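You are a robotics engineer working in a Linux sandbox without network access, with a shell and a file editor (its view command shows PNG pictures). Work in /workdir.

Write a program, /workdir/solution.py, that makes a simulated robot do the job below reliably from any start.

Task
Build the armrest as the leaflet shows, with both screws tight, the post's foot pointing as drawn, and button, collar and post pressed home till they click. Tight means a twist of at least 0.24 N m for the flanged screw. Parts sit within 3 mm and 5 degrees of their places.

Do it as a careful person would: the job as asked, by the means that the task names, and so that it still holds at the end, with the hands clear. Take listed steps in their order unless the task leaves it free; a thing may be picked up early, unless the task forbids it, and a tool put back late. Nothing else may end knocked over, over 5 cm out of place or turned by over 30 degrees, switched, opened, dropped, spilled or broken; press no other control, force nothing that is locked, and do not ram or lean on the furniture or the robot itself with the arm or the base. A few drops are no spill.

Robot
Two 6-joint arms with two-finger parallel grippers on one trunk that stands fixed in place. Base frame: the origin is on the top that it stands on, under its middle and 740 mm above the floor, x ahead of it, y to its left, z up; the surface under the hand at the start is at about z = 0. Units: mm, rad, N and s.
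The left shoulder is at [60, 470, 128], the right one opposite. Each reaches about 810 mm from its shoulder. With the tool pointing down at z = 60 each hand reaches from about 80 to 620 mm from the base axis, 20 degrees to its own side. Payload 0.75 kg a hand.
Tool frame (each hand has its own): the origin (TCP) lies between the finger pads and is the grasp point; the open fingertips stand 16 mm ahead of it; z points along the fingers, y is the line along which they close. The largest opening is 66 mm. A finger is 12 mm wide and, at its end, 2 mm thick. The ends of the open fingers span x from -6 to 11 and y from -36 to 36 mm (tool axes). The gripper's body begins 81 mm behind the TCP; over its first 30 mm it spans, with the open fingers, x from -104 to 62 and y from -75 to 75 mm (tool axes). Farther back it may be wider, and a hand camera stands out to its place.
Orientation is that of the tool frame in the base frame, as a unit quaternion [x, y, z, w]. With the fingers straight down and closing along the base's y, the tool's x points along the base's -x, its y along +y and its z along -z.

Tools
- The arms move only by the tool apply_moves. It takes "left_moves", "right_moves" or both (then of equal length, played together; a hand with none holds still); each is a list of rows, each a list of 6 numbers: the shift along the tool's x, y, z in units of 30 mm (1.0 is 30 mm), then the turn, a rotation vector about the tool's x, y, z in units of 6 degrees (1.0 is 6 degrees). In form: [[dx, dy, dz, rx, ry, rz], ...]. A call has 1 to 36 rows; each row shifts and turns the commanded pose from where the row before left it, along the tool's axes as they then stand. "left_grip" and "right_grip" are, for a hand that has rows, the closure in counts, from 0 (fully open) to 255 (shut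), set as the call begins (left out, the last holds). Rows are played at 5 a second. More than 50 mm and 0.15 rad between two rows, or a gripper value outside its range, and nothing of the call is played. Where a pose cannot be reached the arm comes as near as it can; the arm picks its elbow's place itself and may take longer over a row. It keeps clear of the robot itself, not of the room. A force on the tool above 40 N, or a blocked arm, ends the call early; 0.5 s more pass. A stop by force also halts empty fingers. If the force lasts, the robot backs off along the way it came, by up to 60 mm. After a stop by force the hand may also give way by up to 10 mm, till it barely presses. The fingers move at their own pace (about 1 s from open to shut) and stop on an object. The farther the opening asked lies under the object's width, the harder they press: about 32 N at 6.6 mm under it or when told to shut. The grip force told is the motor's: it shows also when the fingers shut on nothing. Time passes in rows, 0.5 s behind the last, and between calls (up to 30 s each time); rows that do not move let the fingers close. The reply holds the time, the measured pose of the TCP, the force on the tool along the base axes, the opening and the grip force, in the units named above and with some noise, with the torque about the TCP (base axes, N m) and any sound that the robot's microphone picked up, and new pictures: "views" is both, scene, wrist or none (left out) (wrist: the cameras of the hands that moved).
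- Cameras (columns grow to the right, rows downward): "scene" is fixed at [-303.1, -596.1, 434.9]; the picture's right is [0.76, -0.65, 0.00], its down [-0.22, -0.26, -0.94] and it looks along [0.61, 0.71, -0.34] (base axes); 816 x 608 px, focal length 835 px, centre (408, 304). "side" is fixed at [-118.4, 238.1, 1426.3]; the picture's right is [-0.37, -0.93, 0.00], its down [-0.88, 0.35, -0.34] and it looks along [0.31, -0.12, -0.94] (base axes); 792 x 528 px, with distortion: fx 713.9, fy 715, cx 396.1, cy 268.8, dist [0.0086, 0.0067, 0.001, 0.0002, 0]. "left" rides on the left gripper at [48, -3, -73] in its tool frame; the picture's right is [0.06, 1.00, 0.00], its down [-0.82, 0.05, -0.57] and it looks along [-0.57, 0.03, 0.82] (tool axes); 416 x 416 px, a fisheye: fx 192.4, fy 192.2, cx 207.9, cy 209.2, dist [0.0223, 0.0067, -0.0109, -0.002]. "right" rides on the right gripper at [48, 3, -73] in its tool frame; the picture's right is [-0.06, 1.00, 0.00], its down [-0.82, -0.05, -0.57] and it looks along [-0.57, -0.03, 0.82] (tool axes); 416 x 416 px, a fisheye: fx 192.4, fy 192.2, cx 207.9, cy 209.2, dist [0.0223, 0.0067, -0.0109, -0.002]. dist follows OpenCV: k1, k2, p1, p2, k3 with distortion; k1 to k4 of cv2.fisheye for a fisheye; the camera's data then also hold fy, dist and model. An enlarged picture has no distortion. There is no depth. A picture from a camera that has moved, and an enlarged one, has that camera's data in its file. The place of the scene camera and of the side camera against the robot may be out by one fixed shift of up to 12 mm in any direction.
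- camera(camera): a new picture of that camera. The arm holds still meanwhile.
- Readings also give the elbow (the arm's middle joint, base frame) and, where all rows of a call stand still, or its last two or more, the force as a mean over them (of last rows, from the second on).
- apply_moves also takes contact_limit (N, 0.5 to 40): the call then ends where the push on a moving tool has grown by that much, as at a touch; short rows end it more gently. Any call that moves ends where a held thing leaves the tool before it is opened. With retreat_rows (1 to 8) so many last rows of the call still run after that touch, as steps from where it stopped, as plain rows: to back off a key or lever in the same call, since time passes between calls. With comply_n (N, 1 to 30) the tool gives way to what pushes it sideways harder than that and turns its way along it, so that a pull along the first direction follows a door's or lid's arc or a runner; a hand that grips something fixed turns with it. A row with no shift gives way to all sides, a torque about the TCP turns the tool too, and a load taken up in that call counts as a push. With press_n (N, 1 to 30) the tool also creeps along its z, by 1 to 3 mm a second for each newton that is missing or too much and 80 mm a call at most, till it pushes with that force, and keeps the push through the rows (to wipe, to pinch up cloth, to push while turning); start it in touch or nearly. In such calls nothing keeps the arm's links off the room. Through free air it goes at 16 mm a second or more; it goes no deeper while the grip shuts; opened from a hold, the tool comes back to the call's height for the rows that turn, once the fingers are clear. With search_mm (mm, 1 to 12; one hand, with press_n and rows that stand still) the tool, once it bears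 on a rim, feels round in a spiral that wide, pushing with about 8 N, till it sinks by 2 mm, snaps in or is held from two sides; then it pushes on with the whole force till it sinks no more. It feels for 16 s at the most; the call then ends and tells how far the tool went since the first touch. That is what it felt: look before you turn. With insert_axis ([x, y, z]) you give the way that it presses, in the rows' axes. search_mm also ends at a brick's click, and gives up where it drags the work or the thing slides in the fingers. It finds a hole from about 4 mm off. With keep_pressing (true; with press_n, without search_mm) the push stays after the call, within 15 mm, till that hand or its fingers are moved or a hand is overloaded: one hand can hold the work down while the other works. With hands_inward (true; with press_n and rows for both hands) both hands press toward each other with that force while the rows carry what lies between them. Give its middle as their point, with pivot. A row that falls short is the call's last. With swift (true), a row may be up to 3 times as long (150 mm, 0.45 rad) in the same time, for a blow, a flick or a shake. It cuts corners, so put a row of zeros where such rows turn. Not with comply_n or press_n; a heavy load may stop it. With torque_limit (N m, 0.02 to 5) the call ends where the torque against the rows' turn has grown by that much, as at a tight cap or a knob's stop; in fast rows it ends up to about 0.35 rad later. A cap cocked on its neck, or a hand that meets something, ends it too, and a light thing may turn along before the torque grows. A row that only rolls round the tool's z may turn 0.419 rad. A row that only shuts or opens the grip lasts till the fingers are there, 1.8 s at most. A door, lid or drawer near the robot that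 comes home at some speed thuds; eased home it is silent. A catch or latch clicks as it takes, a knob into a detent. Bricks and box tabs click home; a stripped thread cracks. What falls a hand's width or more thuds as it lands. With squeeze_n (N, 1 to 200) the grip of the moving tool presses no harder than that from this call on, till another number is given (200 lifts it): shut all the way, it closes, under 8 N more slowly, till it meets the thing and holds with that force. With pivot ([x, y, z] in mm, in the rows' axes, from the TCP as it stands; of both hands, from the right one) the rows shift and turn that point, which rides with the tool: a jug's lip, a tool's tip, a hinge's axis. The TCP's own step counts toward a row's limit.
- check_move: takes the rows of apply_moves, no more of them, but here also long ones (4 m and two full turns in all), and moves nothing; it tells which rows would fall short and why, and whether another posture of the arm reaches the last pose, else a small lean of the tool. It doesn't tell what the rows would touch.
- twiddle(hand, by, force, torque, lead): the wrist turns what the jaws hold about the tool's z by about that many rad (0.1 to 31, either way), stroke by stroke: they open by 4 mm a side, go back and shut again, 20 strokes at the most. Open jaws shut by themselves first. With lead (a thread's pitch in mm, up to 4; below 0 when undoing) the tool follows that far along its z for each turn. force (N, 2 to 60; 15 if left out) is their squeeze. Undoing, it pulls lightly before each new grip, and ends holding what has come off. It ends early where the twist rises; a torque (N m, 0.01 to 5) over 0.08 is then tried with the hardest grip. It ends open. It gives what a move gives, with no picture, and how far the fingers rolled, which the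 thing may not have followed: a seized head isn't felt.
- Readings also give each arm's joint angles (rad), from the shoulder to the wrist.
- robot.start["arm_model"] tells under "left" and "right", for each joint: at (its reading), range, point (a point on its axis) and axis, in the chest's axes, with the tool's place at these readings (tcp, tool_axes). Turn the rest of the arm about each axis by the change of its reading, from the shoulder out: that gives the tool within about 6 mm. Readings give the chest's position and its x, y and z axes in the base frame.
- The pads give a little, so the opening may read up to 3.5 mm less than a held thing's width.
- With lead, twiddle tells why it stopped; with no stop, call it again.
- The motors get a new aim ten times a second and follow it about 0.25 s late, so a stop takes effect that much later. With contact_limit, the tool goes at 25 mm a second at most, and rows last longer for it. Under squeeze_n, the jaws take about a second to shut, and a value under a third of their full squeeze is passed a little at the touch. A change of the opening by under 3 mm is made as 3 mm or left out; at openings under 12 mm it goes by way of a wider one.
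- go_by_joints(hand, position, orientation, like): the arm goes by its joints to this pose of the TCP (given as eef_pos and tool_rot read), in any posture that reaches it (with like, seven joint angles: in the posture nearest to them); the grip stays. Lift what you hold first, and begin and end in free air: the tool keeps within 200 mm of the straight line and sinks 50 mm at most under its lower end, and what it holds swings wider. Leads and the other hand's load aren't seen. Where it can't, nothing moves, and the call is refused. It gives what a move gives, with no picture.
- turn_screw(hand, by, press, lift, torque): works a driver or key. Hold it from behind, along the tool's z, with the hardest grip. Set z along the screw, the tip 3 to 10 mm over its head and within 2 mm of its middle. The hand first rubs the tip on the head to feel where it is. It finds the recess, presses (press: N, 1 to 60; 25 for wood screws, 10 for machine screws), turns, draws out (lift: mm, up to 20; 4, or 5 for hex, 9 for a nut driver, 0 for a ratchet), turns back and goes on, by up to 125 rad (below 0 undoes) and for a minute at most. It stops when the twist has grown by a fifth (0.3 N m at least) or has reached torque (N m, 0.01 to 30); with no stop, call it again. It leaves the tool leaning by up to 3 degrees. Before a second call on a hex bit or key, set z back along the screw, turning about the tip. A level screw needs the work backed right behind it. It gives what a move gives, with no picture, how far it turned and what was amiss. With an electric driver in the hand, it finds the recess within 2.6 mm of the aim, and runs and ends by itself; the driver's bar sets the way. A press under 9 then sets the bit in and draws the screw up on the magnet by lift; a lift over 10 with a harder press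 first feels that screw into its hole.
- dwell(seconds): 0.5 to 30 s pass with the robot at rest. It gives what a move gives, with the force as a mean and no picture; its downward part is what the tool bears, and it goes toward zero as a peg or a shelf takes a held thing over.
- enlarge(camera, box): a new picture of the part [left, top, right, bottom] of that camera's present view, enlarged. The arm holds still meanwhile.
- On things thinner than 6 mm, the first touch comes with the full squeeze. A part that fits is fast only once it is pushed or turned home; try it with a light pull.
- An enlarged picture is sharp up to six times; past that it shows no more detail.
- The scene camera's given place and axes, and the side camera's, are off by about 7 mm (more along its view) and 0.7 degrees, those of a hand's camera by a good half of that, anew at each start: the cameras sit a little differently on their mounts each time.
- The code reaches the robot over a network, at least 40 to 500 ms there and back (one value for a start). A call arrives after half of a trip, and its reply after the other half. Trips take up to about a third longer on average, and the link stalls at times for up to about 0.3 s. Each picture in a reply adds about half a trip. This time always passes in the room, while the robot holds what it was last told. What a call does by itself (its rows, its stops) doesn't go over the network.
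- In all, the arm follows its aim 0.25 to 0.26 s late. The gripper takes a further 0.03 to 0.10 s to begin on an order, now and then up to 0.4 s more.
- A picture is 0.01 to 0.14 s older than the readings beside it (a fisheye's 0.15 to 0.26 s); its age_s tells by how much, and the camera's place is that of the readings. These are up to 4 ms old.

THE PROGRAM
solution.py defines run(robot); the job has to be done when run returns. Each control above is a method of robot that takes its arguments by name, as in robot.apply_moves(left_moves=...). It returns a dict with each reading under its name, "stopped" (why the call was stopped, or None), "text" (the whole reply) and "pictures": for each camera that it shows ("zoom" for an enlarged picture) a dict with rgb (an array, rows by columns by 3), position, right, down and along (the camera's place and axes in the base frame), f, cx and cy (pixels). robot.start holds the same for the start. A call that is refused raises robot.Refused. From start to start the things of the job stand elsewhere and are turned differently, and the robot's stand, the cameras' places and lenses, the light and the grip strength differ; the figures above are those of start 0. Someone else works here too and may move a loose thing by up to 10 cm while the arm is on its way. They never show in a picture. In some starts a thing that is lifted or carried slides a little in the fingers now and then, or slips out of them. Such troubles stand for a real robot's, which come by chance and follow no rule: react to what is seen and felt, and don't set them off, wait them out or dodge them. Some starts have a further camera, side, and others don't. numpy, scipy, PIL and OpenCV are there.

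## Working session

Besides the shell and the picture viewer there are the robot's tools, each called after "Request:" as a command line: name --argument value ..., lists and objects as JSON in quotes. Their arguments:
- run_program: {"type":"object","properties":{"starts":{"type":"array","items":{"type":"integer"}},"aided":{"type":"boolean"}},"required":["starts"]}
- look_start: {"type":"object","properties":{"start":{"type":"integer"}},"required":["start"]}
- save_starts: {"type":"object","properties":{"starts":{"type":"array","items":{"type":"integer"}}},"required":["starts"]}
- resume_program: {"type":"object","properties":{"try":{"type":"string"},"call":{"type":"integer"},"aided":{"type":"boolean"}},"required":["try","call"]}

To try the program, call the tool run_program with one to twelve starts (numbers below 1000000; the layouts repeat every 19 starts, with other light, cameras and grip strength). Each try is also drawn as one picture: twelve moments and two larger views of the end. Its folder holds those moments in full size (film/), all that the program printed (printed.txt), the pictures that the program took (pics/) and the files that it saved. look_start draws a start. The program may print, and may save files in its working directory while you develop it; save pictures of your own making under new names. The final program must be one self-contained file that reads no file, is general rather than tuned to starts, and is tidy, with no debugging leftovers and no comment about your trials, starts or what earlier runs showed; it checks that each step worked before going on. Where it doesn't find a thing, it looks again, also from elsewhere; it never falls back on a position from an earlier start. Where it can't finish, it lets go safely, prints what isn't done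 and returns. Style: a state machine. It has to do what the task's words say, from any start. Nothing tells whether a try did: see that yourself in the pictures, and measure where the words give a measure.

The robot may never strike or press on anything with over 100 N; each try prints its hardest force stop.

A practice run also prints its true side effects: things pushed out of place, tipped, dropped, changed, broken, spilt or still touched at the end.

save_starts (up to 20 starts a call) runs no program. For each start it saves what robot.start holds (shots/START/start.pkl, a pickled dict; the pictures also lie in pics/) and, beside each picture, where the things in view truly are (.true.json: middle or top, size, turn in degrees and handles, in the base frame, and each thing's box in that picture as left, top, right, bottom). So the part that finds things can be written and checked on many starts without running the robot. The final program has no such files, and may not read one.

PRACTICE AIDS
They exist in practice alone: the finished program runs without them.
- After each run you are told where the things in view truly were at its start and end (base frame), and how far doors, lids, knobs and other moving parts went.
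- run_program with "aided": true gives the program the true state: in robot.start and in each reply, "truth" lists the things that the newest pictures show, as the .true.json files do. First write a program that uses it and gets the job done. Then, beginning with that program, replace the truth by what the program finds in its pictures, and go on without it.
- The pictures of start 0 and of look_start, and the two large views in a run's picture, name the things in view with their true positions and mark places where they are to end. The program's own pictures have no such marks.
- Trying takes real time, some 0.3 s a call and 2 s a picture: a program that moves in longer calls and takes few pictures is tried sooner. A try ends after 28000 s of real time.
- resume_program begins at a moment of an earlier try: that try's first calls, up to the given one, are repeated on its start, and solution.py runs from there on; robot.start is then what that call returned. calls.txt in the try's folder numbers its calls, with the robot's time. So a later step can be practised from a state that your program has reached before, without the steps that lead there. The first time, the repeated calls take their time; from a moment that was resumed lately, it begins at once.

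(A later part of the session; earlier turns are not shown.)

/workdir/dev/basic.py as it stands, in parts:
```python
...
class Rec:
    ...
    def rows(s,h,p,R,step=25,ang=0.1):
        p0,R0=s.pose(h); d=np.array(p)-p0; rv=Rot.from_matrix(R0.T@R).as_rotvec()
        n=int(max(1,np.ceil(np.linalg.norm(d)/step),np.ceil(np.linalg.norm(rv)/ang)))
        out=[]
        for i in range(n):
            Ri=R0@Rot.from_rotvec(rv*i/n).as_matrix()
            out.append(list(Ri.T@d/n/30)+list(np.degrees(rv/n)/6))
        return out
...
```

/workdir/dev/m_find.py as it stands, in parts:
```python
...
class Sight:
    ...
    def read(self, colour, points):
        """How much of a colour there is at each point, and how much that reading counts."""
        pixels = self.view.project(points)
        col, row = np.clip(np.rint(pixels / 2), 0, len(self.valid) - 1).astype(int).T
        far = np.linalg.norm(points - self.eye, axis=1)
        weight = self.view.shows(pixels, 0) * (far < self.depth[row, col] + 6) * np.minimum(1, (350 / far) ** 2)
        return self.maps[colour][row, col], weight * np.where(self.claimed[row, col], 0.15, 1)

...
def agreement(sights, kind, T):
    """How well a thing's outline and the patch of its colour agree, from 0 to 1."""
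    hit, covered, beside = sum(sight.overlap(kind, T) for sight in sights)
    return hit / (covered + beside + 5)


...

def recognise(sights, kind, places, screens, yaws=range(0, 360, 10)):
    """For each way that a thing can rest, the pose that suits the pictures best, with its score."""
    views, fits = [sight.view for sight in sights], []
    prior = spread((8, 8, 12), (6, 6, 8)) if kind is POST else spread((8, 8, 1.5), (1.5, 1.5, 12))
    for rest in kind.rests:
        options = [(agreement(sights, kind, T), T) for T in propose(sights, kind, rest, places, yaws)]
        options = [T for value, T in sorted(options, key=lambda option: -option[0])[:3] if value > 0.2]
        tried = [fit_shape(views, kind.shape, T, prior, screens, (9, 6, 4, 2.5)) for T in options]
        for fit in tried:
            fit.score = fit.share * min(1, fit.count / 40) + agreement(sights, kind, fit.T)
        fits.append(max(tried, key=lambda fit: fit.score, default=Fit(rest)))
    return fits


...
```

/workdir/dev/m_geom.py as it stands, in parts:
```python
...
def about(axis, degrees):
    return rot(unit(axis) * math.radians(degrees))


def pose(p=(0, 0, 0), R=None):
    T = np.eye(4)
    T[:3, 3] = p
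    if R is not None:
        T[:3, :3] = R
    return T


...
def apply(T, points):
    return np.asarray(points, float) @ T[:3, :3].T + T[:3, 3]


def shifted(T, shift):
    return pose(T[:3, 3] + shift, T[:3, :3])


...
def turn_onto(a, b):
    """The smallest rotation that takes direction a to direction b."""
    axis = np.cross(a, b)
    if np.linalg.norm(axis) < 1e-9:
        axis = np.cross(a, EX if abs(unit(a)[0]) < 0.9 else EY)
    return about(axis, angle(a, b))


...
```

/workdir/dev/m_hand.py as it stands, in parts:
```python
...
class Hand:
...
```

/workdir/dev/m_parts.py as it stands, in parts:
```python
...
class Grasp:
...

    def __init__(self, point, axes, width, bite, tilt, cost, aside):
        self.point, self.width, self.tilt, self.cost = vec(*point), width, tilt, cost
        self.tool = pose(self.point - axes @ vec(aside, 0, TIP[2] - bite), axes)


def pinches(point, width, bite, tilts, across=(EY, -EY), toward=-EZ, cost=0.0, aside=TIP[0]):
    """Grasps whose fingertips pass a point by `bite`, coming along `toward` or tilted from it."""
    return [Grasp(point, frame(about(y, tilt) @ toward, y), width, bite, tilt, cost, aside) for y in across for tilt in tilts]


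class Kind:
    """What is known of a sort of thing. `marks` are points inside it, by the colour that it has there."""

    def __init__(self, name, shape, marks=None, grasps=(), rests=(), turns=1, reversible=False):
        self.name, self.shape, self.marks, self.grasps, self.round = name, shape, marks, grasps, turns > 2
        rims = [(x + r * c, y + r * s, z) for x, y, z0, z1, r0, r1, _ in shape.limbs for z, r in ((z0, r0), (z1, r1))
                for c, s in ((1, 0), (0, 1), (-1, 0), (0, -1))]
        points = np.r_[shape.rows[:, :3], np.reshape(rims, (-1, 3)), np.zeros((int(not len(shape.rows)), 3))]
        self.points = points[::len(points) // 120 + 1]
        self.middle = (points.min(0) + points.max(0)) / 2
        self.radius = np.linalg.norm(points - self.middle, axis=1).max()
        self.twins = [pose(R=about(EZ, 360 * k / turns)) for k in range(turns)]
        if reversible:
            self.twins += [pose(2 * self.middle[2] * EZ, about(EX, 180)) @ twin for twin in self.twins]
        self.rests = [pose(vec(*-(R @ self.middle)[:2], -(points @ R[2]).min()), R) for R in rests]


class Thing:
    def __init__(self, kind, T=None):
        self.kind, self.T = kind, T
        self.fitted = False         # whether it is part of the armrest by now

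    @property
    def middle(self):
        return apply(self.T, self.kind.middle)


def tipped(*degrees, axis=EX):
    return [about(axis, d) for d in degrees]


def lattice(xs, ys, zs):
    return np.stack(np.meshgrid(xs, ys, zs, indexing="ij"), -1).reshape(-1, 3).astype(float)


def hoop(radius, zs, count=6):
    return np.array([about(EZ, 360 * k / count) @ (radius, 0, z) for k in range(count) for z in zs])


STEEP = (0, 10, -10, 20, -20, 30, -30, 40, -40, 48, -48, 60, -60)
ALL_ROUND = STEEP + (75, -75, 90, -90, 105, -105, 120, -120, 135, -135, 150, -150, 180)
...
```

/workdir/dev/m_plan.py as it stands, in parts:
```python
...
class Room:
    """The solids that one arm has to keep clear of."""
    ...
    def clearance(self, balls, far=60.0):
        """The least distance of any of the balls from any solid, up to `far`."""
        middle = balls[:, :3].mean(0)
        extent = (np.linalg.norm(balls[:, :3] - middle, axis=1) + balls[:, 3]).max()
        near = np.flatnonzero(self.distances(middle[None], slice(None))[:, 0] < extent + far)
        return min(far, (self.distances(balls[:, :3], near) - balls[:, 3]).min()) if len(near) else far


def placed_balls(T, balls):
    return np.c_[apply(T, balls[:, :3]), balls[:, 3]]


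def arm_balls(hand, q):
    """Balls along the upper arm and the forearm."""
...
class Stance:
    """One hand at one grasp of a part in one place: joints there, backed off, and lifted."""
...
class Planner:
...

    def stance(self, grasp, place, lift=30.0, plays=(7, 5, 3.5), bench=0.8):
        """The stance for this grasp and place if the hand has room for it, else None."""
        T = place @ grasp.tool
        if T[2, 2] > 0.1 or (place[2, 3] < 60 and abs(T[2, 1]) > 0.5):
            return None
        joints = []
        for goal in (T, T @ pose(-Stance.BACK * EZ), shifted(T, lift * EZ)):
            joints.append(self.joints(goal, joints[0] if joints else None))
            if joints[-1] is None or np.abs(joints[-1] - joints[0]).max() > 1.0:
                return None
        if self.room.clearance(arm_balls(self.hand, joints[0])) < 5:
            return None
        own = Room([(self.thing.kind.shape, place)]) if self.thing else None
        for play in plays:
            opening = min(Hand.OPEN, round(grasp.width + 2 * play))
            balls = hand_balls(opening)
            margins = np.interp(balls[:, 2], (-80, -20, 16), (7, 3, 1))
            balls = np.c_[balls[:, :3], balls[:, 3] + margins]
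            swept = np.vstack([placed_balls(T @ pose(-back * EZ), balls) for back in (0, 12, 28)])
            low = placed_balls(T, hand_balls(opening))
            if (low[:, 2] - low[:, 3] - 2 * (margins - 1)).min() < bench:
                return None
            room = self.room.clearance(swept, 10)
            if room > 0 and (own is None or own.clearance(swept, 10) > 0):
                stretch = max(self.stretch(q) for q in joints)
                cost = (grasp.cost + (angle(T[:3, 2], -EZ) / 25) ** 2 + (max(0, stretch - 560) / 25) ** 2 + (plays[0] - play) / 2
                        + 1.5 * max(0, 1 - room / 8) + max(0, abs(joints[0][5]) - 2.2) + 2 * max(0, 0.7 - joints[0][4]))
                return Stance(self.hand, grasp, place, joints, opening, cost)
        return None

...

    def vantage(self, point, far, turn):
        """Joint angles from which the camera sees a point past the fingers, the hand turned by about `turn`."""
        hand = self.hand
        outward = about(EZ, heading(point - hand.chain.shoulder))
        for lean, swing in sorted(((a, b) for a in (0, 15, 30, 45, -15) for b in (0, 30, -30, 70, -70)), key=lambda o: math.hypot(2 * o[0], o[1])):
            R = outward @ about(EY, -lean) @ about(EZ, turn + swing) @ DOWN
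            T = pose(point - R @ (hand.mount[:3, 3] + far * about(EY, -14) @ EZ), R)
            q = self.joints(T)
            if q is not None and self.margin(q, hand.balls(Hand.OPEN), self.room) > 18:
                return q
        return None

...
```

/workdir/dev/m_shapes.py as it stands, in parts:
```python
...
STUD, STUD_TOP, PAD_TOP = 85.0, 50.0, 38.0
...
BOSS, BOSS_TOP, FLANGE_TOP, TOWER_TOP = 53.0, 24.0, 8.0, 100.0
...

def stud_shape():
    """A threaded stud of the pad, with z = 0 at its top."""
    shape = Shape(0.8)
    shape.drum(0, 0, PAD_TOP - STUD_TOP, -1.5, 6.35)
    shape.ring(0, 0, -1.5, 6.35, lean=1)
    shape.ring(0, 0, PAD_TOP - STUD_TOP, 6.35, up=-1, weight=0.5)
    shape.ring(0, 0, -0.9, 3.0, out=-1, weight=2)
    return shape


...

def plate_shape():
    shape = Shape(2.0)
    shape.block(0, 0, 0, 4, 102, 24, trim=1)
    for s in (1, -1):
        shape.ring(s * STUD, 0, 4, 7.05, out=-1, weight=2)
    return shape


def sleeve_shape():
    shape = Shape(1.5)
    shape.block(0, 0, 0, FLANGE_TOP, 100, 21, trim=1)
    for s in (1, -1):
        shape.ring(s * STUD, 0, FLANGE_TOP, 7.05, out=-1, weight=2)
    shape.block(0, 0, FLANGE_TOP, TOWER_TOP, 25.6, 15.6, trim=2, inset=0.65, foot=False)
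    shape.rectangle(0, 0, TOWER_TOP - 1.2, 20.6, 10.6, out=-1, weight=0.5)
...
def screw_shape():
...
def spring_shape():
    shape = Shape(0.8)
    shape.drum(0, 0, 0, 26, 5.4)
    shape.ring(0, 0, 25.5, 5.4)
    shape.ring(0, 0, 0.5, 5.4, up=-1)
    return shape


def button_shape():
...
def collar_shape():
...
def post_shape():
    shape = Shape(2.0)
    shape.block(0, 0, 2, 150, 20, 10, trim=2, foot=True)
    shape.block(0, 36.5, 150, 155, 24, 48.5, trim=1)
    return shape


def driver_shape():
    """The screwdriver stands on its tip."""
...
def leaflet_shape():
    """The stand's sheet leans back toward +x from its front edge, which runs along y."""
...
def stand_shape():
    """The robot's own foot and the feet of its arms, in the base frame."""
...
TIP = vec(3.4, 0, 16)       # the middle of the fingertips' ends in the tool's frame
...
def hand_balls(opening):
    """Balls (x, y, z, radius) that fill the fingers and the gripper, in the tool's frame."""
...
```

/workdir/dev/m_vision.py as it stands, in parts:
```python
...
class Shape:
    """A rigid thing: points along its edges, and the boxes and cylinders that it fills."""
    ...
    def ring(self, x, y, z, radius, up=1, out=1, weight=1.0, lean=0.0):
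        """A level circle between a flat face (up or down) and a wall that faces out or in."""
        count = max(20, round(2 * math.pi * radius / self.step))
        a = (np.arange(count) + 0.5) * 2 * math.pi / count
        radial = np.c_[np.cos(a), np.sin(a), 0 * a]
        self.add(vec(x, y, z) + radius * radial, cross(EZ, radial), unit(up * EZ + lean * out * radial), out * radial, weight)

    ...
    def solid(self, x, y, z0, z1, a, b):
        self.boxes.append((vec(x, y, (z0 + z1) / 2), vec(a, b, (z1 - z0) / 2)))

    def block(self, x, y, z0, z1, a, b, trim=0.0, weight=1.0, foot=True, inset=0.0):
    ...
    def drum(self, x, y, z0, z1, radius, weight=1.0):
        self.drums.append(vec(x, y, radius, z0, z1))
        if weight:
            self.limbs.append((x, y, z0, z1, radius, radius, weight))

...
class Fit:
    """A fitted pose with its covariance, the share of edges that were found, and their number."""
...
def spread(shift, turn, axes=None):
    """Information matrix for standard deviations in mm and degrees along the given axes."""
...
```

```bash
cd /workdir; cat runs/025_start0/solution.py; echo ----; cat runs/027_start0/solution.py; head -c 5000 runs/027_start0/printed.txt
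```

```text
import sys; sys.path.insert(0,'/workdir/dev')
from aid import *
def run(robot):
    c=restore(robot,'/workdir/runs/024_start0/ck_289.pkl'); b=c.robot; h=c.hands[1]
    try:
        d=[t for t in c.things if t.kind is DRIVER][0]; g=DRIVER.grasps[0]
        sc=[t for t in c.things if t.kind is SCREW][1]; sc.T=pose(apply(c.jig,(0,-85,38.4)))
        st=Planner(c,h,d).stance(g,d.T); print(st.q,st.opening)
        c.travel(h,st.backed,st.opening,d)
        c.look(h,(apply(d.T,(0,0,140)),80))
        f=c.match(h,d,d.T,spread((6,6,1.5),(1.5,1.5,5)),30); c.note('inspect',h,d,f)
        d.T=pose(f.p,turn_onto(d.T[:3,2],f.T[:3,2])@d.T[:3,:3]); T=d.T@g.tool
        h.move(T,6); h.settle(T,TIP,1.0,1.5,within=1.0)
        hold=inv(h.T)@d.T
        h.pause(opening=0); h.pause(); print('closed',h.opening,h.squeeze)
        h.held,h.hold=d,shifted(hold,-apply(hold,g.point)[1]*EY)
        h.move(shifted(h.T,60*EZ),8); c.checkpoint('lifted')
        c.look(h,(apply(c.where(d),(0,0,110)),110)); c.measure_hold(h)
        stud=apply(c.jig,(0,-85,55)); hd=heading(stud-h.chain.shoulder)
        place=pose(stud+30*EZ,about(EZ,hd+85+180))
        q=h.joints_for(nearest_twin(DRIVER,place@g.tool@h.hold,place@g.tool@h.hold)@inv(h.hold),vec(1,0,1.5,-1,-.7,-2))
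        q=h.joints_for(place@g.tool,vec(1,0,1.5,-1,-.7,-2)); print('goal',q,h.q)
        up=h.joints_for(shifted(h.T,200*EZ)); h.glide(list(np.linspace(h.q,up,8)[1:]),30)
        q2=h.joints_for(shifted(place@g.tool,vec(-40,-60,60)),q); print('via',q2,h.q)
        for a in np.linspace(h.q,q2,8): print(a,apply(h.calibration.forward(a)@h.hold,(0,0,0)))
        h.glide(list(np.linspace(h.q,q2,30)[1:]),28); print('at',h.q,h.lead*1e3)
        h.move(place@g.tool,8); print('at',h.q,h.lead*1e3)
        print(c.look(h,(stud,100),(stud+15*EZ,25)).share); c.measure_hold(h)
        c.checkpoint('over')
        b.camera(camera='scene')
    finally: b.save()
----
import sys; sys.path.insert(0,'/workdir/dev')
from aid import *
K=vec(64,430,350,55,100,12)
def run(robot):
    c=restore(robot,'/workdir/runs/026_start0/ck_337.pkl'); b=c.robot; h=c.hands[1]
    d=h.held; sc=[t for t in c.things if t.kind is SCREW][1]
    def rep(tag):
        r=b.last; tip=h.hold[:3,3]; W=np.r_[vec(*r['right_force'])/1e3,r['right_wrist_torque']]
        t=[x for x in r['truth'] if x['name']=='flanged screw' and x['centre'][2]>30]
        tau=h.chain.jacobian(h.q).T@W
        A=tipJ(h.q)[[0,1,2,5]].T/vec(1e3,1e3,1e3,1); s=vec(.3,3,1.5,.15,.4,.04)
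        H=(A.T/s**2)@A+np.diag(vec(10,10,20,2)**-2); x=np.linalg.solve(H,(A.T/s**2)@tau)
        print(b.n,tag,'tip',apply(h.T,tip),'e',((h.aim-h.q)*1e3).round(),'tau',tau,'F',np.round(r['right_force']),'M',r['right_wrist_torque'][2],'LS',x,'%.2f'%np.linalg.inv(H)[3,3]**.5,r['right_gripper_width'],[x['yaw'] for x in t])
    def tipJ(q):
        J=h.chain.jacobian(q); lever=h.chain.forward(q)[:3,:3]@h.hold[:3,3]
        J[:3]+=cross(J[3:].T,lever).T; return J
    try:
        T0=h.T; tip=apply(T0,h.hold[:3,3]); q=h.q.copy(); print(h.lead*1e3)
        for k in range(1,17):
            T=pose(tip,about(EZ,-5*k))@pose(-tip)@T0; q1=h.joints_for(T,q)
            if q1 is None: break
            aim=q1+h.lead+np.clip(5*(q1-q),-h.FRICTION,h.FRICTION)+tipJ(q1)[:3].T@vec(0,0,-10)/1e3/K
            h.send([(h.aim+aim)/2,aim,aim,aim],free=False); q=q1; rep(-5*k)
            if k%4==0: h.picture(apply(sc.T,(0,0,18)),14)
        c.checkpoint()
    finally: b.save()
[-0.26 -9.5  -3.62  8.45 -0.25  1.65]
338 -5 tip [345.19 -48.46  57.18] e [ -4. -17.  12. -27. -14.  -9.] tau [-0.58 -4.23 -2.86  2.54 -0.24  0.05] F [ 5.  4. 11.] M 0.28 LS [-0.87  0.25 10.84 -1.01] 0.41 31.5 [-177.0]
339 -10 tip [345.63 -48.58  57.22] e [ -5.  -9.   4. -23.  -9.  -2.] tau [-0.93 -4.4  -3.16  2.58 -0.02  0.07] F [ 5.  3. 11.] M 0.29 LS [-0.28 -0.34 11.45 -0.95] 0.40 31.5 [-177.0]
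340 -15 tip [345.66 -49.13  57.18] e [ -6. -12.  11. -19. -13.  -8.] tau [-0.69 -4.1  -3.17  2.48  0.09  0.08] F [ 5.  3. 10.] M 0.31 LS [-0.51 -0.03 10.67 -0.9 ] 0.39 31.5 [-177.0]
341 -20 tip [345.89 -49.73  57.37] e [ -4. -10.   8. -21. -11. -10.] tau [-0.66 -4.38 -3.42  2.51  0.27  0.16] F [ 4.  3. 11.] M 0.27 LS [-0.78 -0.28 10.93 -0.91] 0.39 31.5 [-177.0]
343 -25 tip [346.13 -50.02  57.59] e [ -1.  -8.   7. -19. -10.  -9.] tau [-1.32 -4.17 -3.54  2.47  0.36  0.15] F [ 5.  2. 11.] M 0.3 LS [-0.08 -1.44 11.64 -0.93] 0.38 31.5 [-177.0]
344 -30 tip [347.12 -50.5   55.64] e [ -1. -13.  14. -11. -11. -13.] tau [-1.06 -3.54 -3.04  1.88  0.32  0.22] F [4. 1. 9.] M 0.24 LS [-0.56 -1.6   9.19 -0.84] 0.37 31.5 [-177.0]
345 -35 tip [347.14 -50.89  55.58] e [ -0. -10.   7. -13. -11.  -4.] tau [-0.9  -3.24 -3.5   2.17  0.26  0.01] F [5. 3. 8.] M 0.18 LS [ 0.1   0.14  9.17 -0.9 ] 0.36 31.5 [-177.0]
346 -40 tip [346.75 -50.83  55.73] e [  0. -11.   8. -13. -14.  -6.] tau [-1.02 -3.24 -2.95  1.54  0.48  0.08] F [3. 1. 8.] M 0.17 LS [ 0.09 -1.47  8.22 -0.55] 0.35 31.5 [-177.0]
348 -45 tip [346.9  -51.63  55.83] e [  0.  -9.  11.  -6. -10. -15.] tau [-0.2  -3.22 -3.5   1.69  0.68  0.08] F [4. 3. 8.] M 0.21 LS [-0.16  0.86  7.87 -0.53] 0.34 31.2 [-177.0]
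349 -50 tip [346.49 -51.38  55.61] e [ -0.  -9.   7. -11. -12.  -9.] tau [-0.07 -3.35 -3.59  1.52  0.89  0.14] F [3. 3. 8.] M 0.2 LS [-0.41  0.7   7.92 -0.45] 0.33 31.2 [-177.0]
350 -55 tip [346.27 -51.21  55.05] e [ -2.  -9.   7. -12. -10.  -7.] tau [-0.76 -2.92 -3.49  1.42  0.62  0.1 ] F [4. 3. 7.] M 0.03 LS [-0.26 -0.47  7.63 -0.73] 0.32 31.2 [-177.0]
351 -60 tip [346.21 -50.76  55.48] e [ -1. -11.  10.  -9. -14. -10.] tau [-0.39 -2.98 -3.88  1.27  1.    0.07] F [4. 4. 7.] M 0.17 LS [ 0.17  0.52  7.64 -0.46] 0.30 31.2 [-177.0]
353 -65 tip [346.14 -51.4   55.48] e [ -2.  -9.  12.   7. -15.  -8.] tau [ 0.26 -2.86 -3.49  0.45  1.43  0.02] F [3. 2. 6.] M 0.87 LS [0.58 0.17 6.72 0.47] 0.28 31.2 [-177.0]
354 -70 tip [346.5  -52.98  55.29] e [ -2.  -6.   9.   5. -11.  -5.] tau [-0.25 -3.25 -3.84  0.4   1.46  0.05] F [4. 2. 7.] M 0.88 LS [-0.31 -2.12  8.67  0.3 ] 0.27 31.0 [-177.0]
355 -75 tip [346.59 -52.3   55.6 ] e [ -3.  -7.  10.   1. -14.   1.] tau [ 0.61 -3.35 -3.78 -0.07  1.66 -0.02] F [2. 2. 7.] M 0.83 LS [1.71 1.58 5.77 0.84] 0.25 30.5 [-177.0]
356 -80 tip [346.51 -52.63  55.69] e [  0.  -8.  10.   6. -19.  -5.] tau [ 0.05 -3.43 -3.91  0.03  1.62  0.02] F [3. 2. 7.] M 0.49 LS [0.88 0.23 7.12 0.38] 0.23 30.0 [-177.0]
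checkpoint 357 
```

```bash
cd /workdir; sed -n 3,40p runs/030_start0/solution.py; cut -c1-220 runs/030_start0/printed.txt | grep -v "^   truth" | head -60
```

```text
def run(robot):
    c=restore(robot,'/workdir/runs/008_start0/ck_97.pkl'); b=c.robot
    get=lambda k:[t for t in c.things if t.kind is k]
    def truth(n): print('   truth',[(t['name'],t['centre'],t['yaw'],t['tilt'],t['foot_top_z']) for t in b.log[-1][2].get('truth',[]) if t['name'] in n])
    try:
        for h in c.hands: h.pause()
        sl=get(SLEEVE)[0]
        for kind,seat,depth in ((SPRING,Seat(sl,pose((BOSS,0,8)),BOSS_TOP,.8,30),6),(BUTTON,Seat(sl,pose((BOSS,0,12)),BOSS_TOP+10,.8,34),6)):
            th=get(kind)[0]
            take,leave=c.direct_plan(th,[seat.at(-depth-3)@t for t in kind.twins],40); h=take.hand
            print('plan',h.side,take.grasp.tilt,take.cost,leave.cost,take.opening,leave.opening)
            c.pick(th,take); c.travel(h,leave.lifted); c.checkpoint('lifted')
            c.enter(h,seat,depth); truth(('button spring','height button')); c.checkpoint('entered')
            if kind is BUTTON:
                point=h.hold[:3,3]
                for F in (2,4,7,10,14,18,22,26):
                    h.press(point,F); print(b.n,F,(h.T@h.hold)[:3,3],h.force,h.opening); truth(('height button',))
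                c.study(h,seat,False); h.relax()
            c.release(h,leave.opening); c.look(h,(th.middle,30)); f=c.match(h,th,th.T,spread((2,2,6),(3,3,1)),40); c.note('check',h,th,f); th.T=f.T
            truth(('button spring','height button')); c.checkpoint(kind.name)
    finally: b.save()
plan right 20 1.8018967061306643 1.3692912580637286 25 19
  [100 go_by_joints] None 
  [102 go_by_joints] None 
106 130s inspect r spring share 0.98 n 41 rms 0.41 moved [-0.22  0.03 -1.15  0.46  0.61  0.03] p [268.78 114.03  -1.15] #9
113 139s at grasp r [ 0.22 -0.54 -0.49  0.01 -0.    0.  ]
115 141s closed r 9.5 31.5 11
checkpoint 118 lifted
122 156s refit r sleeve share 0.84 n 425 rms 0.46 moved [-0.17  0.    0.12 -0.02  0.1  -0.07] p [344.83  35.    42.12] #10
122 156s hold r spring share 0.89 n 33 rms 0.48 moved [-0.56 -0.56 -4.43  0.54  1.06  0.02] p [346.97 -19.39 102.59] #11
126 161s refit r sleeve share 0.74 n 107 rms 0.47 moved [-0.24 -0.15  0.08 -0.07 -0.01  0.29] p [344.59  34.85  42.2 ] #12
126 161s hold r spring share 0.86 n 24 rms 0.41 moved [0.06 0.67 0.53 1.65 0.97 0.05] p [345.19 -17.17  71.1 ] #13
129 165s settled r 0.73
130 166s lowered r 0.0 [-2.  -2.9  2.5] [-1.46 -1.64 -6.   -0.7   0.35  0.  ]
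checkpoint 130 entered
135 170s check r spring share 0.95 n 40 rms 0.37 moved [ 0.63  0.75 -8.66  0.13  1.62 -0.  ] p [344.   -19.01  51.63] #14
checkpoint 135 spring
plan right -10 0.16000000002047574 0.15710242099096164 41 35
139 177s inspect r button share 0.92 n 202 rms 0.22 moved [-0.22  0.18  0.06 -0.07  0.17  0.03] p [ 322.78 -182.82    0.06] #15
142 182s at grasp r [ 0.43  0.34  0.3   0.01 -0.    0.  ]
144 184s closed r 25.8 31.7 27
checkpoint 146 lifted
150 191s refit r sleeve share 0.84 n 396 rms 0.47 moved [-0.22 -0.4  -0.14  0.01 -0.03 -0.01] p [344.37  34.45  42.07] #16
150 191s hold r button share 0.94 n 116 rms 0.33 moved [-0.06  0.04  1.18  0.05  0.16 -0.  ] p [345.   -18.98 108.58] #17
158 200s refit r sleeve share 0.79 n 80 rms 0.28 moved [-0.22  0.81 -0.05  0.01 -0.03 -0.02] p [344.15  35.26  42.02] #18
158 200s hold r button share 0.97 n 119 rms 0.32 moved [-0.02 -0.04  0.07 -0.02  0.05  0.  ] p [344.97 -18.14  80.44] #19
160 203s settled r 0.81
163 206s lowered r 0.17 [-3.  -4.5  0.3] [ 0.04  0.72 -5.83  0.12  0.18 -0.  ]
checkpoint 163 entered
164 2 [344.37 -16.99  70.1 ] [-1.5 -1.5  0.4] 25.5
165 4 [343.54 -18.05  68.15] [2.8 2.3 2.3] 25.5
166 7 [343.63 -18.88  66.45] [4.1 4.6 4.7] 25.5
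167 10 [342.94 -19.76  64.57] [2.9 4.7 3.7] 25.5
168 14 [342.85 -20.29  62.41] [3.6 7.3 4.4] 25.5
169 18 [342.98 -20.34  59.98] [ 7.1  9.6 11.1] 25.5
  [170 apply_moves] None heard: snap
170 22 [343.12 -19.88  59.35] [ 7.2 11.6 13.4] 25.5
171 26 [343.14 -19.97  59.4 ] [ 3.5  7.2 13.6] 25.5
173 216s refit r sleeve share 0.93 n 108 rms 0.37 moved [-0.94 -1.24  0.08 -0.03 -0.1  -0.18] p [343.21  34.02  42.1 ] #20
173 216s hold r button share 0.97 n 119 rms 0.34 moved [0.01 0.21 0.13 0.72 0.09 0.  ] p [343.15 -19.76  59.53] #21
179 221s check r button share 0.89 n 204 rms 0.30 moved [ 0.16 -0.43 -0.17 -0.53  0.22 -0.  ] p [343.25 -20.    59.3 ] #22
checkpoint 179 button
```

```bash
cd /workdir; cut -c1-200 runs/031_start0/printed.txt | grep -v "^   truth" | sed -n 8,60p; cut -c1-200 runs/032_start0/printed.txt | head -20; cat tmp/t47.py | head -30
```

```text
200 248s refit r sleeve share 0.82 n 123 rms 0.49 moved [-0.18 -0.32 -0.    0.01  0.02  0.08] p [343.49  32.72  42.08] #26
200 248s hold r collar share 0.93 n 329 rms 0.45 moved [ 0.02  0.19 -0.16  0.07  0.23  0.1 ] p [342.81  33.15 146.09] #27
200 248s settled r 1.0
206 254s lowered r -1.74 [-1.5 -3.8 -0.1] [-0.24  0.19 -5.74 -0.03  0.5   0.06]
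checkpoint 206 entered
207 255s slid r 132.87 [4.2 6.  1.9]
208 4 [343.32  32.96 131.71] [2.8 4.7 1.9] 37.2
209 8 [343.05  32.88 131.14] [0.  1.8 2.7] 37.2
210 12 [342.8   32.73 131.02] [3.2 6.2 5.7] 37.2
211 16 [342.59  32.74 130.67] [ 6.9 12.6 12.1] 37.2
212 20 [342.63  32.5  130.35] [ 3.4  9.  11. ] 37.2
213 24 [342.61  32.47 130.35] [ 4.5 11.2 12.4] 37.2
214 28 [342.28  32.54 130.21] [ 7.8 16.8 17. ] 37.2
checkpoint 215 pressed
220 268s check r collar share 0.93 n 385 rms 0.29 moved [ 0.15  0.54  0.23  0.16 -0.1  -0.35] p [343.14  33.45 131.28] #28
checkpoint 220 collar
[ 1.   -0.01 -0.  ]
plan right -17 20 1.2269806455848695 8.481539765006284 34 28
224 276s inspect r post share 0.66 n 456 rms 0.55 moved [ 0.94  1.38 -2.44 -0.41  9.71  1.31] p [ 497.56 -195.08   19.51] #29
227 281s at grasp r [-0.55 -0.1  -0.97  0.    0.01  0.  ]
229 283s closed r 19.8 32.1 20
checkpoint 231 lifted
235 292s refit r collar share 0.96 n 168 rms 0.25 moved [ 0.52  0.16 -0.    0.   -0.    0.17] p [343.66  33.6  131.28] #30
235 292s hold r post share 0.57 n 154 rms 0.42 moved [ 0.72 -1.1   1.25  0.77  0.05 -0.23] p [343.98  26.77 170.78] #31
240 298s refit r collar share 0.99 n 202 rms 0.26 moved [-0.28  0.25 -0.01 -0.   -0.01  0.08] p [343.38  33.85 131.28] #32
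240 298s hold r post share 0.83 n 101 rms 0.39 moved [-0.17  2.8   2.91 -0.52 -0.39  1.21] p [342.47  35.84 155.59] #33
241 299s settled r 0.94
244 303s lowered r -2.53 [-4.5 -2.9 -3.5] [  0.12  -1.65 -10.53  -1.42   1.02   0.31]
checkpoint 244 entered
245 304s slid r 129.1 [-0.4  0.1 -1.4]
246 306s slid r 116.29 [ 0.4 -0.6 -1.9]
247 308s slid r 104.83 [-0.1  1.6 -1.2]
248 310s slid r 93.91 [-0.4  0.9 -1.5]
249 312s slid r 83.11 [ 0.   2.4 -1.1]
250 314s slid r 72.12 [ 0.2  1.8 -0.8]
251 316s slid r 60.7 [-0.5  2.5 -0.7]
252 317s slid r 55.8 [0.3 0.4 4.2]
253 4 [344.7   34.71  55.98] [0.7 0.3 1.3] 19.8
254 8 [344.92  34.53  55.18] [0.2 1.1 5.3] 19.8
255 12 [344.99  34.48  54.81] [-1.8  1.2  8.3] 19.8
256 16 [344.95  33.39  55.16] [-0.4  4.5 12.2] 19.8
257 20 [345.01  33.42  55.41] [ 1.4  4.6 14.4] 19.8
258 24 [345.17  33.18  55.6 ] [ 2.5  5.6 17.7] 19.8
  [259 apply_moves] None heard: snap
259 28 [345.12  33.04  54.52] [ 4.7 11.3 18.3] 19.8
checkpoint 260 pressed
265 330s check r post share 0.93 n 459 rms 0.31 moved [-1.84  0.09 -2.75  1.48  0.79  0.31] p [343.22  33.52  51.73] #34
checkpoint 265 post
207 256s slid r 131.11 [3.9 5.8 4.1]
208 8 [344.6   34.22 130.39] [3.3 3.4 9.7] [-0.34  0.18  0.08] 37.2 [-2. 21. -1. -1. -3. -7.]
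209 8 [345.5   34.53 130.91] [-4.7 -3.9  4.1] [-0.31  0.16  0.11] 37.2 [ -7.  20.  -2.  -5. -10.  -7.]
210 12 [343.5   33.45 130.6 ] [ 2.4  2.  11.5] [ 0.06 -0.15 -0.08] 37.2 [ 6. 33.  8. -1. 12. -8.]
211 16 [343.55  33.37 130.65] [ 3.4  8.5 15.5] [-0.22  0.02  0.01] 37.2 [-3. 42.  5. -9. 10. -5.]
212 20 [343.59  33.6  130.48] [-1.8 -4.2  9.8] [-0.25  0.18  0.07] 37.2 [ 6. 50.  4. -4. -5. -5.]
  [213 apply_moves] None heard: snap
213 24 [343.48  33.44 129.84] [ 5.5  8.7 23.7] [ 0.14 -0.02  0.  ] 37.2 [  2.  69.  20. -15.  24.  -5.]
   truth [('arm sleeve', [343.0, 34.0, 92.0], -90.0, 0, [42.0, 142.0]), ('guide collar', [343.0, 34.0, 139.0], 90.0, 0, [130.0, 147.0])]
import sys; sys.path.insert(0,'/workdir/dev')
from sv import *
for run in RUNS[int(sys.argv[1])::2]:
    d=survey(run); J=d['jig']; M=d['M']; T={t['name']:t for t in d['truth']}; t0=time.time()
    S=[sight(s['views'][0],d,False) for s in d['data'][:2]]; screens=[(sh,t,-0.6) for sh,t in fixtures(d)[:2]]
    places=level_grid(np.arange(J[0,3]+90,J[0,3]+280,5),np.arange(-520,100,5),0).reshape(-1,3)
    Ts=propose(S,LEAFLET,LEAFLET.rests[0],places,range(-20,21,2))
    f=fit_shape([s.view for s in S],LEAFLET.shape,Ts[0],spread((8,8,.5),(.3,.3,3)),screens,(8,5,3))
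    true=fixtures(d)[2][1]
    print(run,len(Ts),(gap(Ts[0],true)*DEG)[[0,1,5]].round(),'%.2f'%likeness(S,LEAFLET.marks,f.T[:3,:3],f.p[None])[0],'%.2f'%f.share,f.count,(gap(f.T,true)*DEG)[[0,1,5]].round(1),'%.1f'%(time.time()-t0))
```

```bash
cd /workdir; cp -r dev tmp/dev_backup_0230; python - <<'EOF'
import re
def sub(path, old, new, count=1):
    s=open(path).read()
    assert old in s, (path, old)
    open(path,'w').write(s.replace(old,new,count))

# shapes
sub('dev/m_shapes.py','''def stud_shape():
    """A threaded stud of the pad, with z = 0 at its top."""
    shape = Shape(0.8)
    shape.drum(0, 0, PAD_TOP - STUD_TOP, -1.5, 6.35)
    shape.ring(0, 0, -1.5, 6.35, lean=1)
    shape.ring(0, 0, PAD_TOP - STUD_TOP, 6.35, up=-1, weight=0.5)
    shape.ring(0, 0, -0.9, 3.0, out=-1, weight=2)
    return shape
''','''def studs_shape():
    """The pad's two threaded studs. The pad lies a little loose in its cradle."""
    shape = Shape(0.8)
    for y in (STUD, -STUD):
        shape.drum(0, y, PAD_TOP, STUD_TOP - 1.5, 6.35)
        shape.ring(0, y, STUD_TOP - 1.5, 6.35, lean=1)
        shape.ring(0, y, PAD_TOP, 6.35, up=-1, weight=0.5)
        shape.ring(0, y, STUD_TOP - 0.9, 3.0, out=-1, weight=2)
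    return shape
''')
sub('dev/m_shapes.py','''def plate_shape():
    shape = Shape(2.0)
    shape.block(0, 0, 0, 4, 102, 24, trim=1)
    for s in (1, -1):
        shape.ring(s * STUD, 0, 4, 7.05, out=-1, weight=2)
    return shape


def sleeve_shape():
    shape = Shape(1.5)
    shape.block(0, 0, 0, FLANGE_TOP, 100, 21, trim=1)
    for s in (1, -1):
        shape.ring(s * STUD, 0, FLANGE_TOP, 7.05, out=-1, weight=2)
''','''def strap_shape(step, thickness, a, b):
    """A flat bar with a hole for each stud."""
    shape = Shape(step)
    shape.block(0, 0, 0, thickness, a, b, trim=1)
    shape.boxes = []
    shape.solid(0, 0, 0, thickness, STUD - 8, b)
    for s in (1, -1):
        shape.ring(s * STUD, 0, thickness, 7.05, out=-1, weight=2)
        shape.solid(s * (STUD + 8 + a) / 2, 0, 0, thickness, (a - STUD - 8) / 2, b)
        shape.solid(0, s * (8 + b) / 2, 0, thickness, a, (b - 8) / 2)
    return shape


def sleeve_shape():
    shape = strap_shape(1.5, FLANGE_TOP, 100, 21)
''')
s=open('dev/m_parts.py').read()
head=s[:s.index('class Kind:')]
tail='''class Kind:
    """What is known of a sort of thing.

    `marks` are points inside it, by the colour that it has there. `rests` are the ways in which it lies still,
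    the usual one first, and `topples` those from which it falls into one of them. A large thing is looked
    for at the heights `levels`, and may lean by about `lean` degrees."""

    def __init__(self, name, shape, marks=None, grasps=(), rests=(), turns=1, reversible=False, topples=(), levels=(), lean=1.5):
        self.name, self.shape, self.marks, self.grasps, self.round = name, shape, marks, grasps, turns > 2
        self.levels, self.lean = levels, lean
        rims = [(x + r * c, y + r * s, z) for x, y, z0, z1, r0, r1, _ in shape.limbs for z, r in ((z0, r0), (z1, r1))
                for c, s in ((1, 0), (0, 1), (-1, 0), (0, -1))]
        points = np.r_[shape.rows[:, :3], np.reshape(rims, (-1, 3)), np.zeros((int(not len(shape.rows)), 3))]
        self.points = points[::len(points) // 120 + 1]
        self.middle = (points.min(0) + points.max(0)) / 2
        self.radius = np.linalg.norm(points - self.middle, axis=1).max()
        self.twins = [pose(R=about(EZ, 360 * k / turns)) for k in range(turns)]
        if reversible:
            self.twins += [pose(2 * self.middle[2] * EZ, about(EX, 180)) @ twin for twin in self.twins]
        self.rests, self.topples = ([pose(vec(*-(R @ self.middle)[:2], -(points @ R[2]).min()), R) for R in turned]
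                                    for turned in (rests, topples))

    def alike(self, T):
        """All poses that look the same as this one."""
        return [T @ twin for twin in self.twins]

    def nearest(self, T, wanted):
        """The pose that looks the same as T and is turned least from the wanted one."""
        best = max(self.alike(T), key=lambda option: np.sum(option[:3, :3] * wanted[:3, :3]))
        if self.round:
            best[:3, :3] = turn_onto(wanted[:3, 2], best[:3, 2]) @ wanted[:3, :3]
        return best


class Thing:
    def __init__(self, kind, T=None, fixed=False):
        self.kind, self.T = kind, T
        self.fixed = fixed          # whether it is furniture, or part of the armrest by now
        self.last = None            # where it was before it got lost

    @property
    def middle(self):
        return apply(self.T, self.kind.middle)

    def lose(self):
        if self.T is not None:
            self.last, self.T = self.middle, None


def tipped(*degrees, axis=EX):
    return [about(axis, d) for d in degrees]


def lattice(xs, ys, zs):
    return np.stack(np.meshgrid(xs, ys, zs, indexing="ij"), -1).reshape(-1, 3).astype(float)


def hoop(radius, zs, count=6):
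    return np.array([about(EZ, 360 * k / count) @ (radius, 0, z) for k in range(count) for z in zs])


STEEP = (0, 10, -10, 20, -20, 30, -30, 40, -40, 48, -48, 60, -60)
ALL_ROUND = STEEP + (75, -75, 90, -90, 105, -105, 120, -120, 135, -135, 150, -150, 180)

PLATE = Kind(
    "plate", strap_shape(2.0, 4, 102, 24), {"pale": lattice((-98, -69, -41, -14, 14, 41, 69, 98), (-18, 18), 2)},
    pinches((0, 0, 2), 48, 3, STEEP[:7], (EY,)) + pinches((0, 0, 2), 48, 0.6, (0,), (EY,), cost=4),
    tipped(0), 2, reversible=True, levels=(22, 0, 12, PAD_TOP, STUD_TOP))
SLEEVE = Kind(
    "sleeve", sleeve_shape(),
    {"dark": np.r_[lattice((-94, -70, -40, 40, 70, 94), (-15, 15), 5), lattice((-19, 19), (-9, 9), (50, 92))]},
    pinches((0, 0, 70), 31.2, 4, STEEP) + pinches((0, 0, 70), 51.2, 4, STEEP[5:], (EX, -EX), cost=3),
    tipped(0, 96, -96), levels=(0, 12, 22, 42, STUD_TOP))
SCREW = Kind(
    "screw", screw_shape(), {"grey": np.r_[hoop(8, [12.5]), lattice(0, 0, (2, 7, 15))]},
    pinches((0, 0, 12.6), 20, 3.6, STEEP, (EY,)) + pinches((0, 0, 5), 5.7, 2.5, (132, -132), (EY,)),
    tipped(0, 58, 180), 24, topples=tipped(85))
SPRING = Kind(
    "spring", spring_shape(), {"grey": hoop(3.8, (2, 9, 17, 24), 4)},
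    pinches((0, 0, 18), 11, 2.5, ALL_ROUND[:17], (EY,)), tipped(0, 90), 24, reversible=True)
BUTTON = Kind(
    "button", button_shape(), {"orange": hoop(11, (3, 19))},
    pinches((0, 0, 12), 27, 4, ALL_ROUND, (EY,)), tipped(0, 180, 90), 24)
COLLAR = Kind(
    "collar", collar_shape(), {"grey": np.r_[lattice((-26, 26), (-15, 0, 15), (3, 15)), lattice((-9, 9), (-16, 16), (3, 15))]},
    pinches((0, 0, 9), 38.4, 4, ALL_ROUND, (EY,)) + pinches((0, 0, 9), 58.4, 4, ALL_ROUND, (EX,), cost=2),
    tipped(0, 180, 90) + tipped(90, axis=EY), 2, lean=3)
POST = Kind(
    "post", post_shape(), {"black": np.r_[lattice((-10, 10), 0, np.linspace(10, 144, 7)), lattice((-12, 12), (25, 50, 76), 152.5)]},
    [grasp for s in (1, -1) for grasp in pinches((0, 0, 122), 20, 8, (-17, -8, -28), (s * EY,), toward=-s * EX)],
    tipped(88.5, -88.5, axis=EY) + tipped(95, 180), levels=(0, 14, 40), lean=6)
DRIVER = Kind(
    "screwdriver", driver_shape(),
    {"yellow": lattice(0, (-7, 7), (108, 116, 190, 196)), "black": lattice(0, (-9, 9), (135, 155, 175)), "grey": lattice(0, 0, (30, 60, 85))},
    pinches((0, 0, 170), 33.4, 9, (-17,), (EY,), toward=-EX), tipped(-88.5, axis=EY), 24, levels=(0, 14, 40))
LEAFLET = Kind(
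    "leaflet", leaflet_shape(),
    {"white": np.r_[lattice(2, np.linspace(-203, 203, 9), 5), lattice(20, (-203, 203), 40)],
     "bench": np.r_[lattice(-9, np.linspace(-203, 203, 9), 0), lattice((0, 15), (-222, 222), 0)]}, rests=tipped(0))
PAD = Kind("pad", studs_shape())
STAND = Kind("stand", stand_shape())
'''
open('dev/m_parts.py','w').write(head+tail)

# plan
s=open('dev/m_plan.py').read()
a=s.index('    def stance(self, grasp'); b=s.index('    def vantage(')
s=s[:a]+'''    def stance(self, grasp, place, lift=30.0, plays=(7, 5, 3.5)):
        """The stance for this grasp and place if the hand has room for it, else None."""
        T = place @ grasp.tool
        if T[2, 2] > (0.1 if T[2, 3] > 50 else -0.5) or abs(T[2, 1]) > (0.14 if self.thing.kind.round else 0.5):
            return None
        joints = []
        for goal in (T, T @ pose(-Stance.BACK * EZ), shifted(T, lift * EZ)):
            joints.append(self.joints(goal, joints[0] if joints else None))
            if joints[-1] is None or np.abs(joints[-1] - joints[0]).max() > 1.0:
                return None
        if self.room.clearance(arm_balls(self.hand, joints[0])) < 5:
            return None
        own = Room([(self.thing.kind.shape, place)])
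        for play in plays:
            opening = min(Hand.OPEN, round(grasp.width + 2 * play))
            balls = hand_balls(opening)
            margins = np.interp(balls[:, 2], (-80, -20, 16), (7, 3, 1))
            low = placed_balls(T, balls)
            if (low[:, 2] - low[:, 3] - 2 * (margins - 1)).min() < 0.8:
                return None
            balls = np.c_[balls[:, :3], balls[:, 3] + margins]
            swept = np.vstack([placed_balls(T @ pose(-back * EZ), balls) for back in (0, 12, 28)])
            room = self.room.clearance(swept, 10)
            if room > 0 and own.clearance(swept, 10) > 0:
                stretch = max(self.stretch(q) for q in joints)
                cost = (grasp.least_cost(place) + (max(0, stretch - 560) / 25) ** 2 + (plays[0] - play) / 2
                        + 1.5 * max(0, 1 - room / 8) + max(0, abs(joints[0][5]) - 2.2) + 2 * max(0, 0.7 - joints[0][4]))
                return Stance(self.hand, grasp, place, joints, opening, cost)
        return None

    def cheapest(self, offers, places, **options):
        """The best stance at any of the places, or None. `offers` tells what each grasp costs elsewhere."""
        pairs = [(extra + grasp.least_cost(place), grasp, place) for grasp, extra in offers.items() for place in places]
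        best = None
        for least, grasp, place in sorted(pairs, key=lambda pair: pair[0]):
            if best and least > best.cost - 0.05:
                break
            stance = self.stance(grasp, place, **options)
            if stance:
                stance.cost += offers[grasp]
                best = stance if not best or stance.cost < best.cost else best
        return best

    def stances(self, places, **options):
        """The cheapest stance for each grasp that has one."""
        found = {grasp: self.cheapest({grasp: 0}, places, **options) for grasp in self.thing.kind.grasps}
        return {grasp: stance for grasp, stance in found.items() if stance}

'''+s[b:]
s=s.replace('''    def vantage(self, point, far, turn):
        """Joint angles from which the camera sees a point past the fingers, the hand turned by about `turn`."""''','''    def vantage(self, point, far, turn, slant=14):
        """Joint angles from which the camera sees a point `slant` off the tool's axis, the hand turned by about `turn`."""''').replace("far * about(EY, -14) @ EZ","far * about(EY, -slant) @ EZ")
open('dev/m_plan.py','w').write(s)
sub('dev/m_parts.py','''        self.tool = pose(self.point - axes @ vec(aside, 0, TIP[2] - bite), axes)


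def pinches(point, width, bite, tilts, across=(EY, -EY), toward=-EZ, cost=0.0, aside=TIP[0]):''','''        self.tool = pose(self.point - axes @ (TIP - bite * EZ), axes)

    def least_cost(self, place):
        """What speaks against this grasp of a part in this place: chiefly how far the tool leans."""
        return self.cost + (math.degrees(math.acos(np.clip(-place[2, :3] @ self.tool[:3, 2], -1, 1))) / 25) ** 2


def pinches(point, width, bite, tilts, across=(EY, -EY), toward=-EZ, cost=0.0):''')
sub('dev/m_parts.py','''    def __init__(self, point, axes, width, bite, tilt, cost, aside):
        self.point, self.width, self.tilt, self.cost = vec(*point), width, tilt, cost''','''    def __init__(self, point, axes, width, bite, cost):
        self.point, self.width, self.cost = vec(*point), width, cost''')
sub('dev/m_parts.py','width, bite, tilt, cost, aside) for y','width, bite, cost) for y')

# find
sub('dev/m_find.py','''    prior = spread((8, 8, 12), (6, 6, 8)) if kind is POST else spread((8, 8, 1.5), (1.5, 1.5, 12))
''','''    prior = spread((8, 8, 2 * kind.lean - 1.5), (kind.lean, kind.lean, 10))
''')
sub('dev/m_find.py','''        for fit in tried:
            fit.score = fit.share * min(1, fit.count / 40) + agreement(sights, kind, fit.T)
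        fits.append(max(tried, key=lambda fit: fit.score, default=Fit(rest)))
    return fits
''','''        fits.append(max((scored(sights, kind, fit) for fit in tried), key=lambda fit: fit.score, default=Fit(rest)))
    return fits
''')
sub('dev/m_find.py','''def recognise(''','''def scored(sights, kind, fit):
    """The fit with its score, up to 2: the share of its edges that were found, and how its colour agrees."""
    fit.score = fit.share * min(1, fit.count / 40) + agreement(sights, kind, fit.T)
    return fit


def recognise(''')
EOF
grep -n "aside\|\.tilt" dev/m_*.py | head; cat tmp/t46.py | head -30
```

```text
dev/m_hand.py:109:        self.lead = np.zeros(6)             # aim less reading, friction aside
import sys; sys.path.insert(0,'/workdir/dev')
from sv import *
out={}; ims=[]
for run in RUNS[int(sys.argv[1])::2]:
    d=survey(run); J=d['jig']; M=d['M']; T={t['name']:t for t in d['truth']}
    S=[sight(s['views'][0],d) for s in d['data']]; screens=[(sh,t,-0.6) for sh,t in fixtures(d)]
    line=run; found=[]
    for kind,name,hs in ((PLATE,'backing plate',(22,)),(DRIVER,'cross screwdriver',(0,)),(SLEEVE,'arm sleeve',(0,)),(POST,'arm post',(0,14))):
        t0=time.time(); places=np.concatenate([level_grid(np.arange(60,720,6),np.arange(-500,560,6),h).reshape(-1,3) for h in hs])
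        F=recognise(S,kind,places,screens); f=max(F,key=lambda f:f.score)
        e=apply(inv(M)@f.T,kind.middle)-T[name]['centre']
        line+=f'\n   {kind.name[:5]} {[round(x.score,2) for x in F]} sh {f.share:.2f} err {e.round()} z-tilt {angle(f.T[:3,2],EZ):.0f} true {T[name]["tilt"]} xup {f.T[2,0]:.2f} {time.time()-t0:.1f}s'
        for s in S: s.explain(kind.shape,f.T)
        screens.append((kind.shape,f.T,1)); found.append((kind.name,f.T))
    print(line,flush=True); pickle.dump(found,open(f'tmp/big_{run}.pkl','wb'))
```

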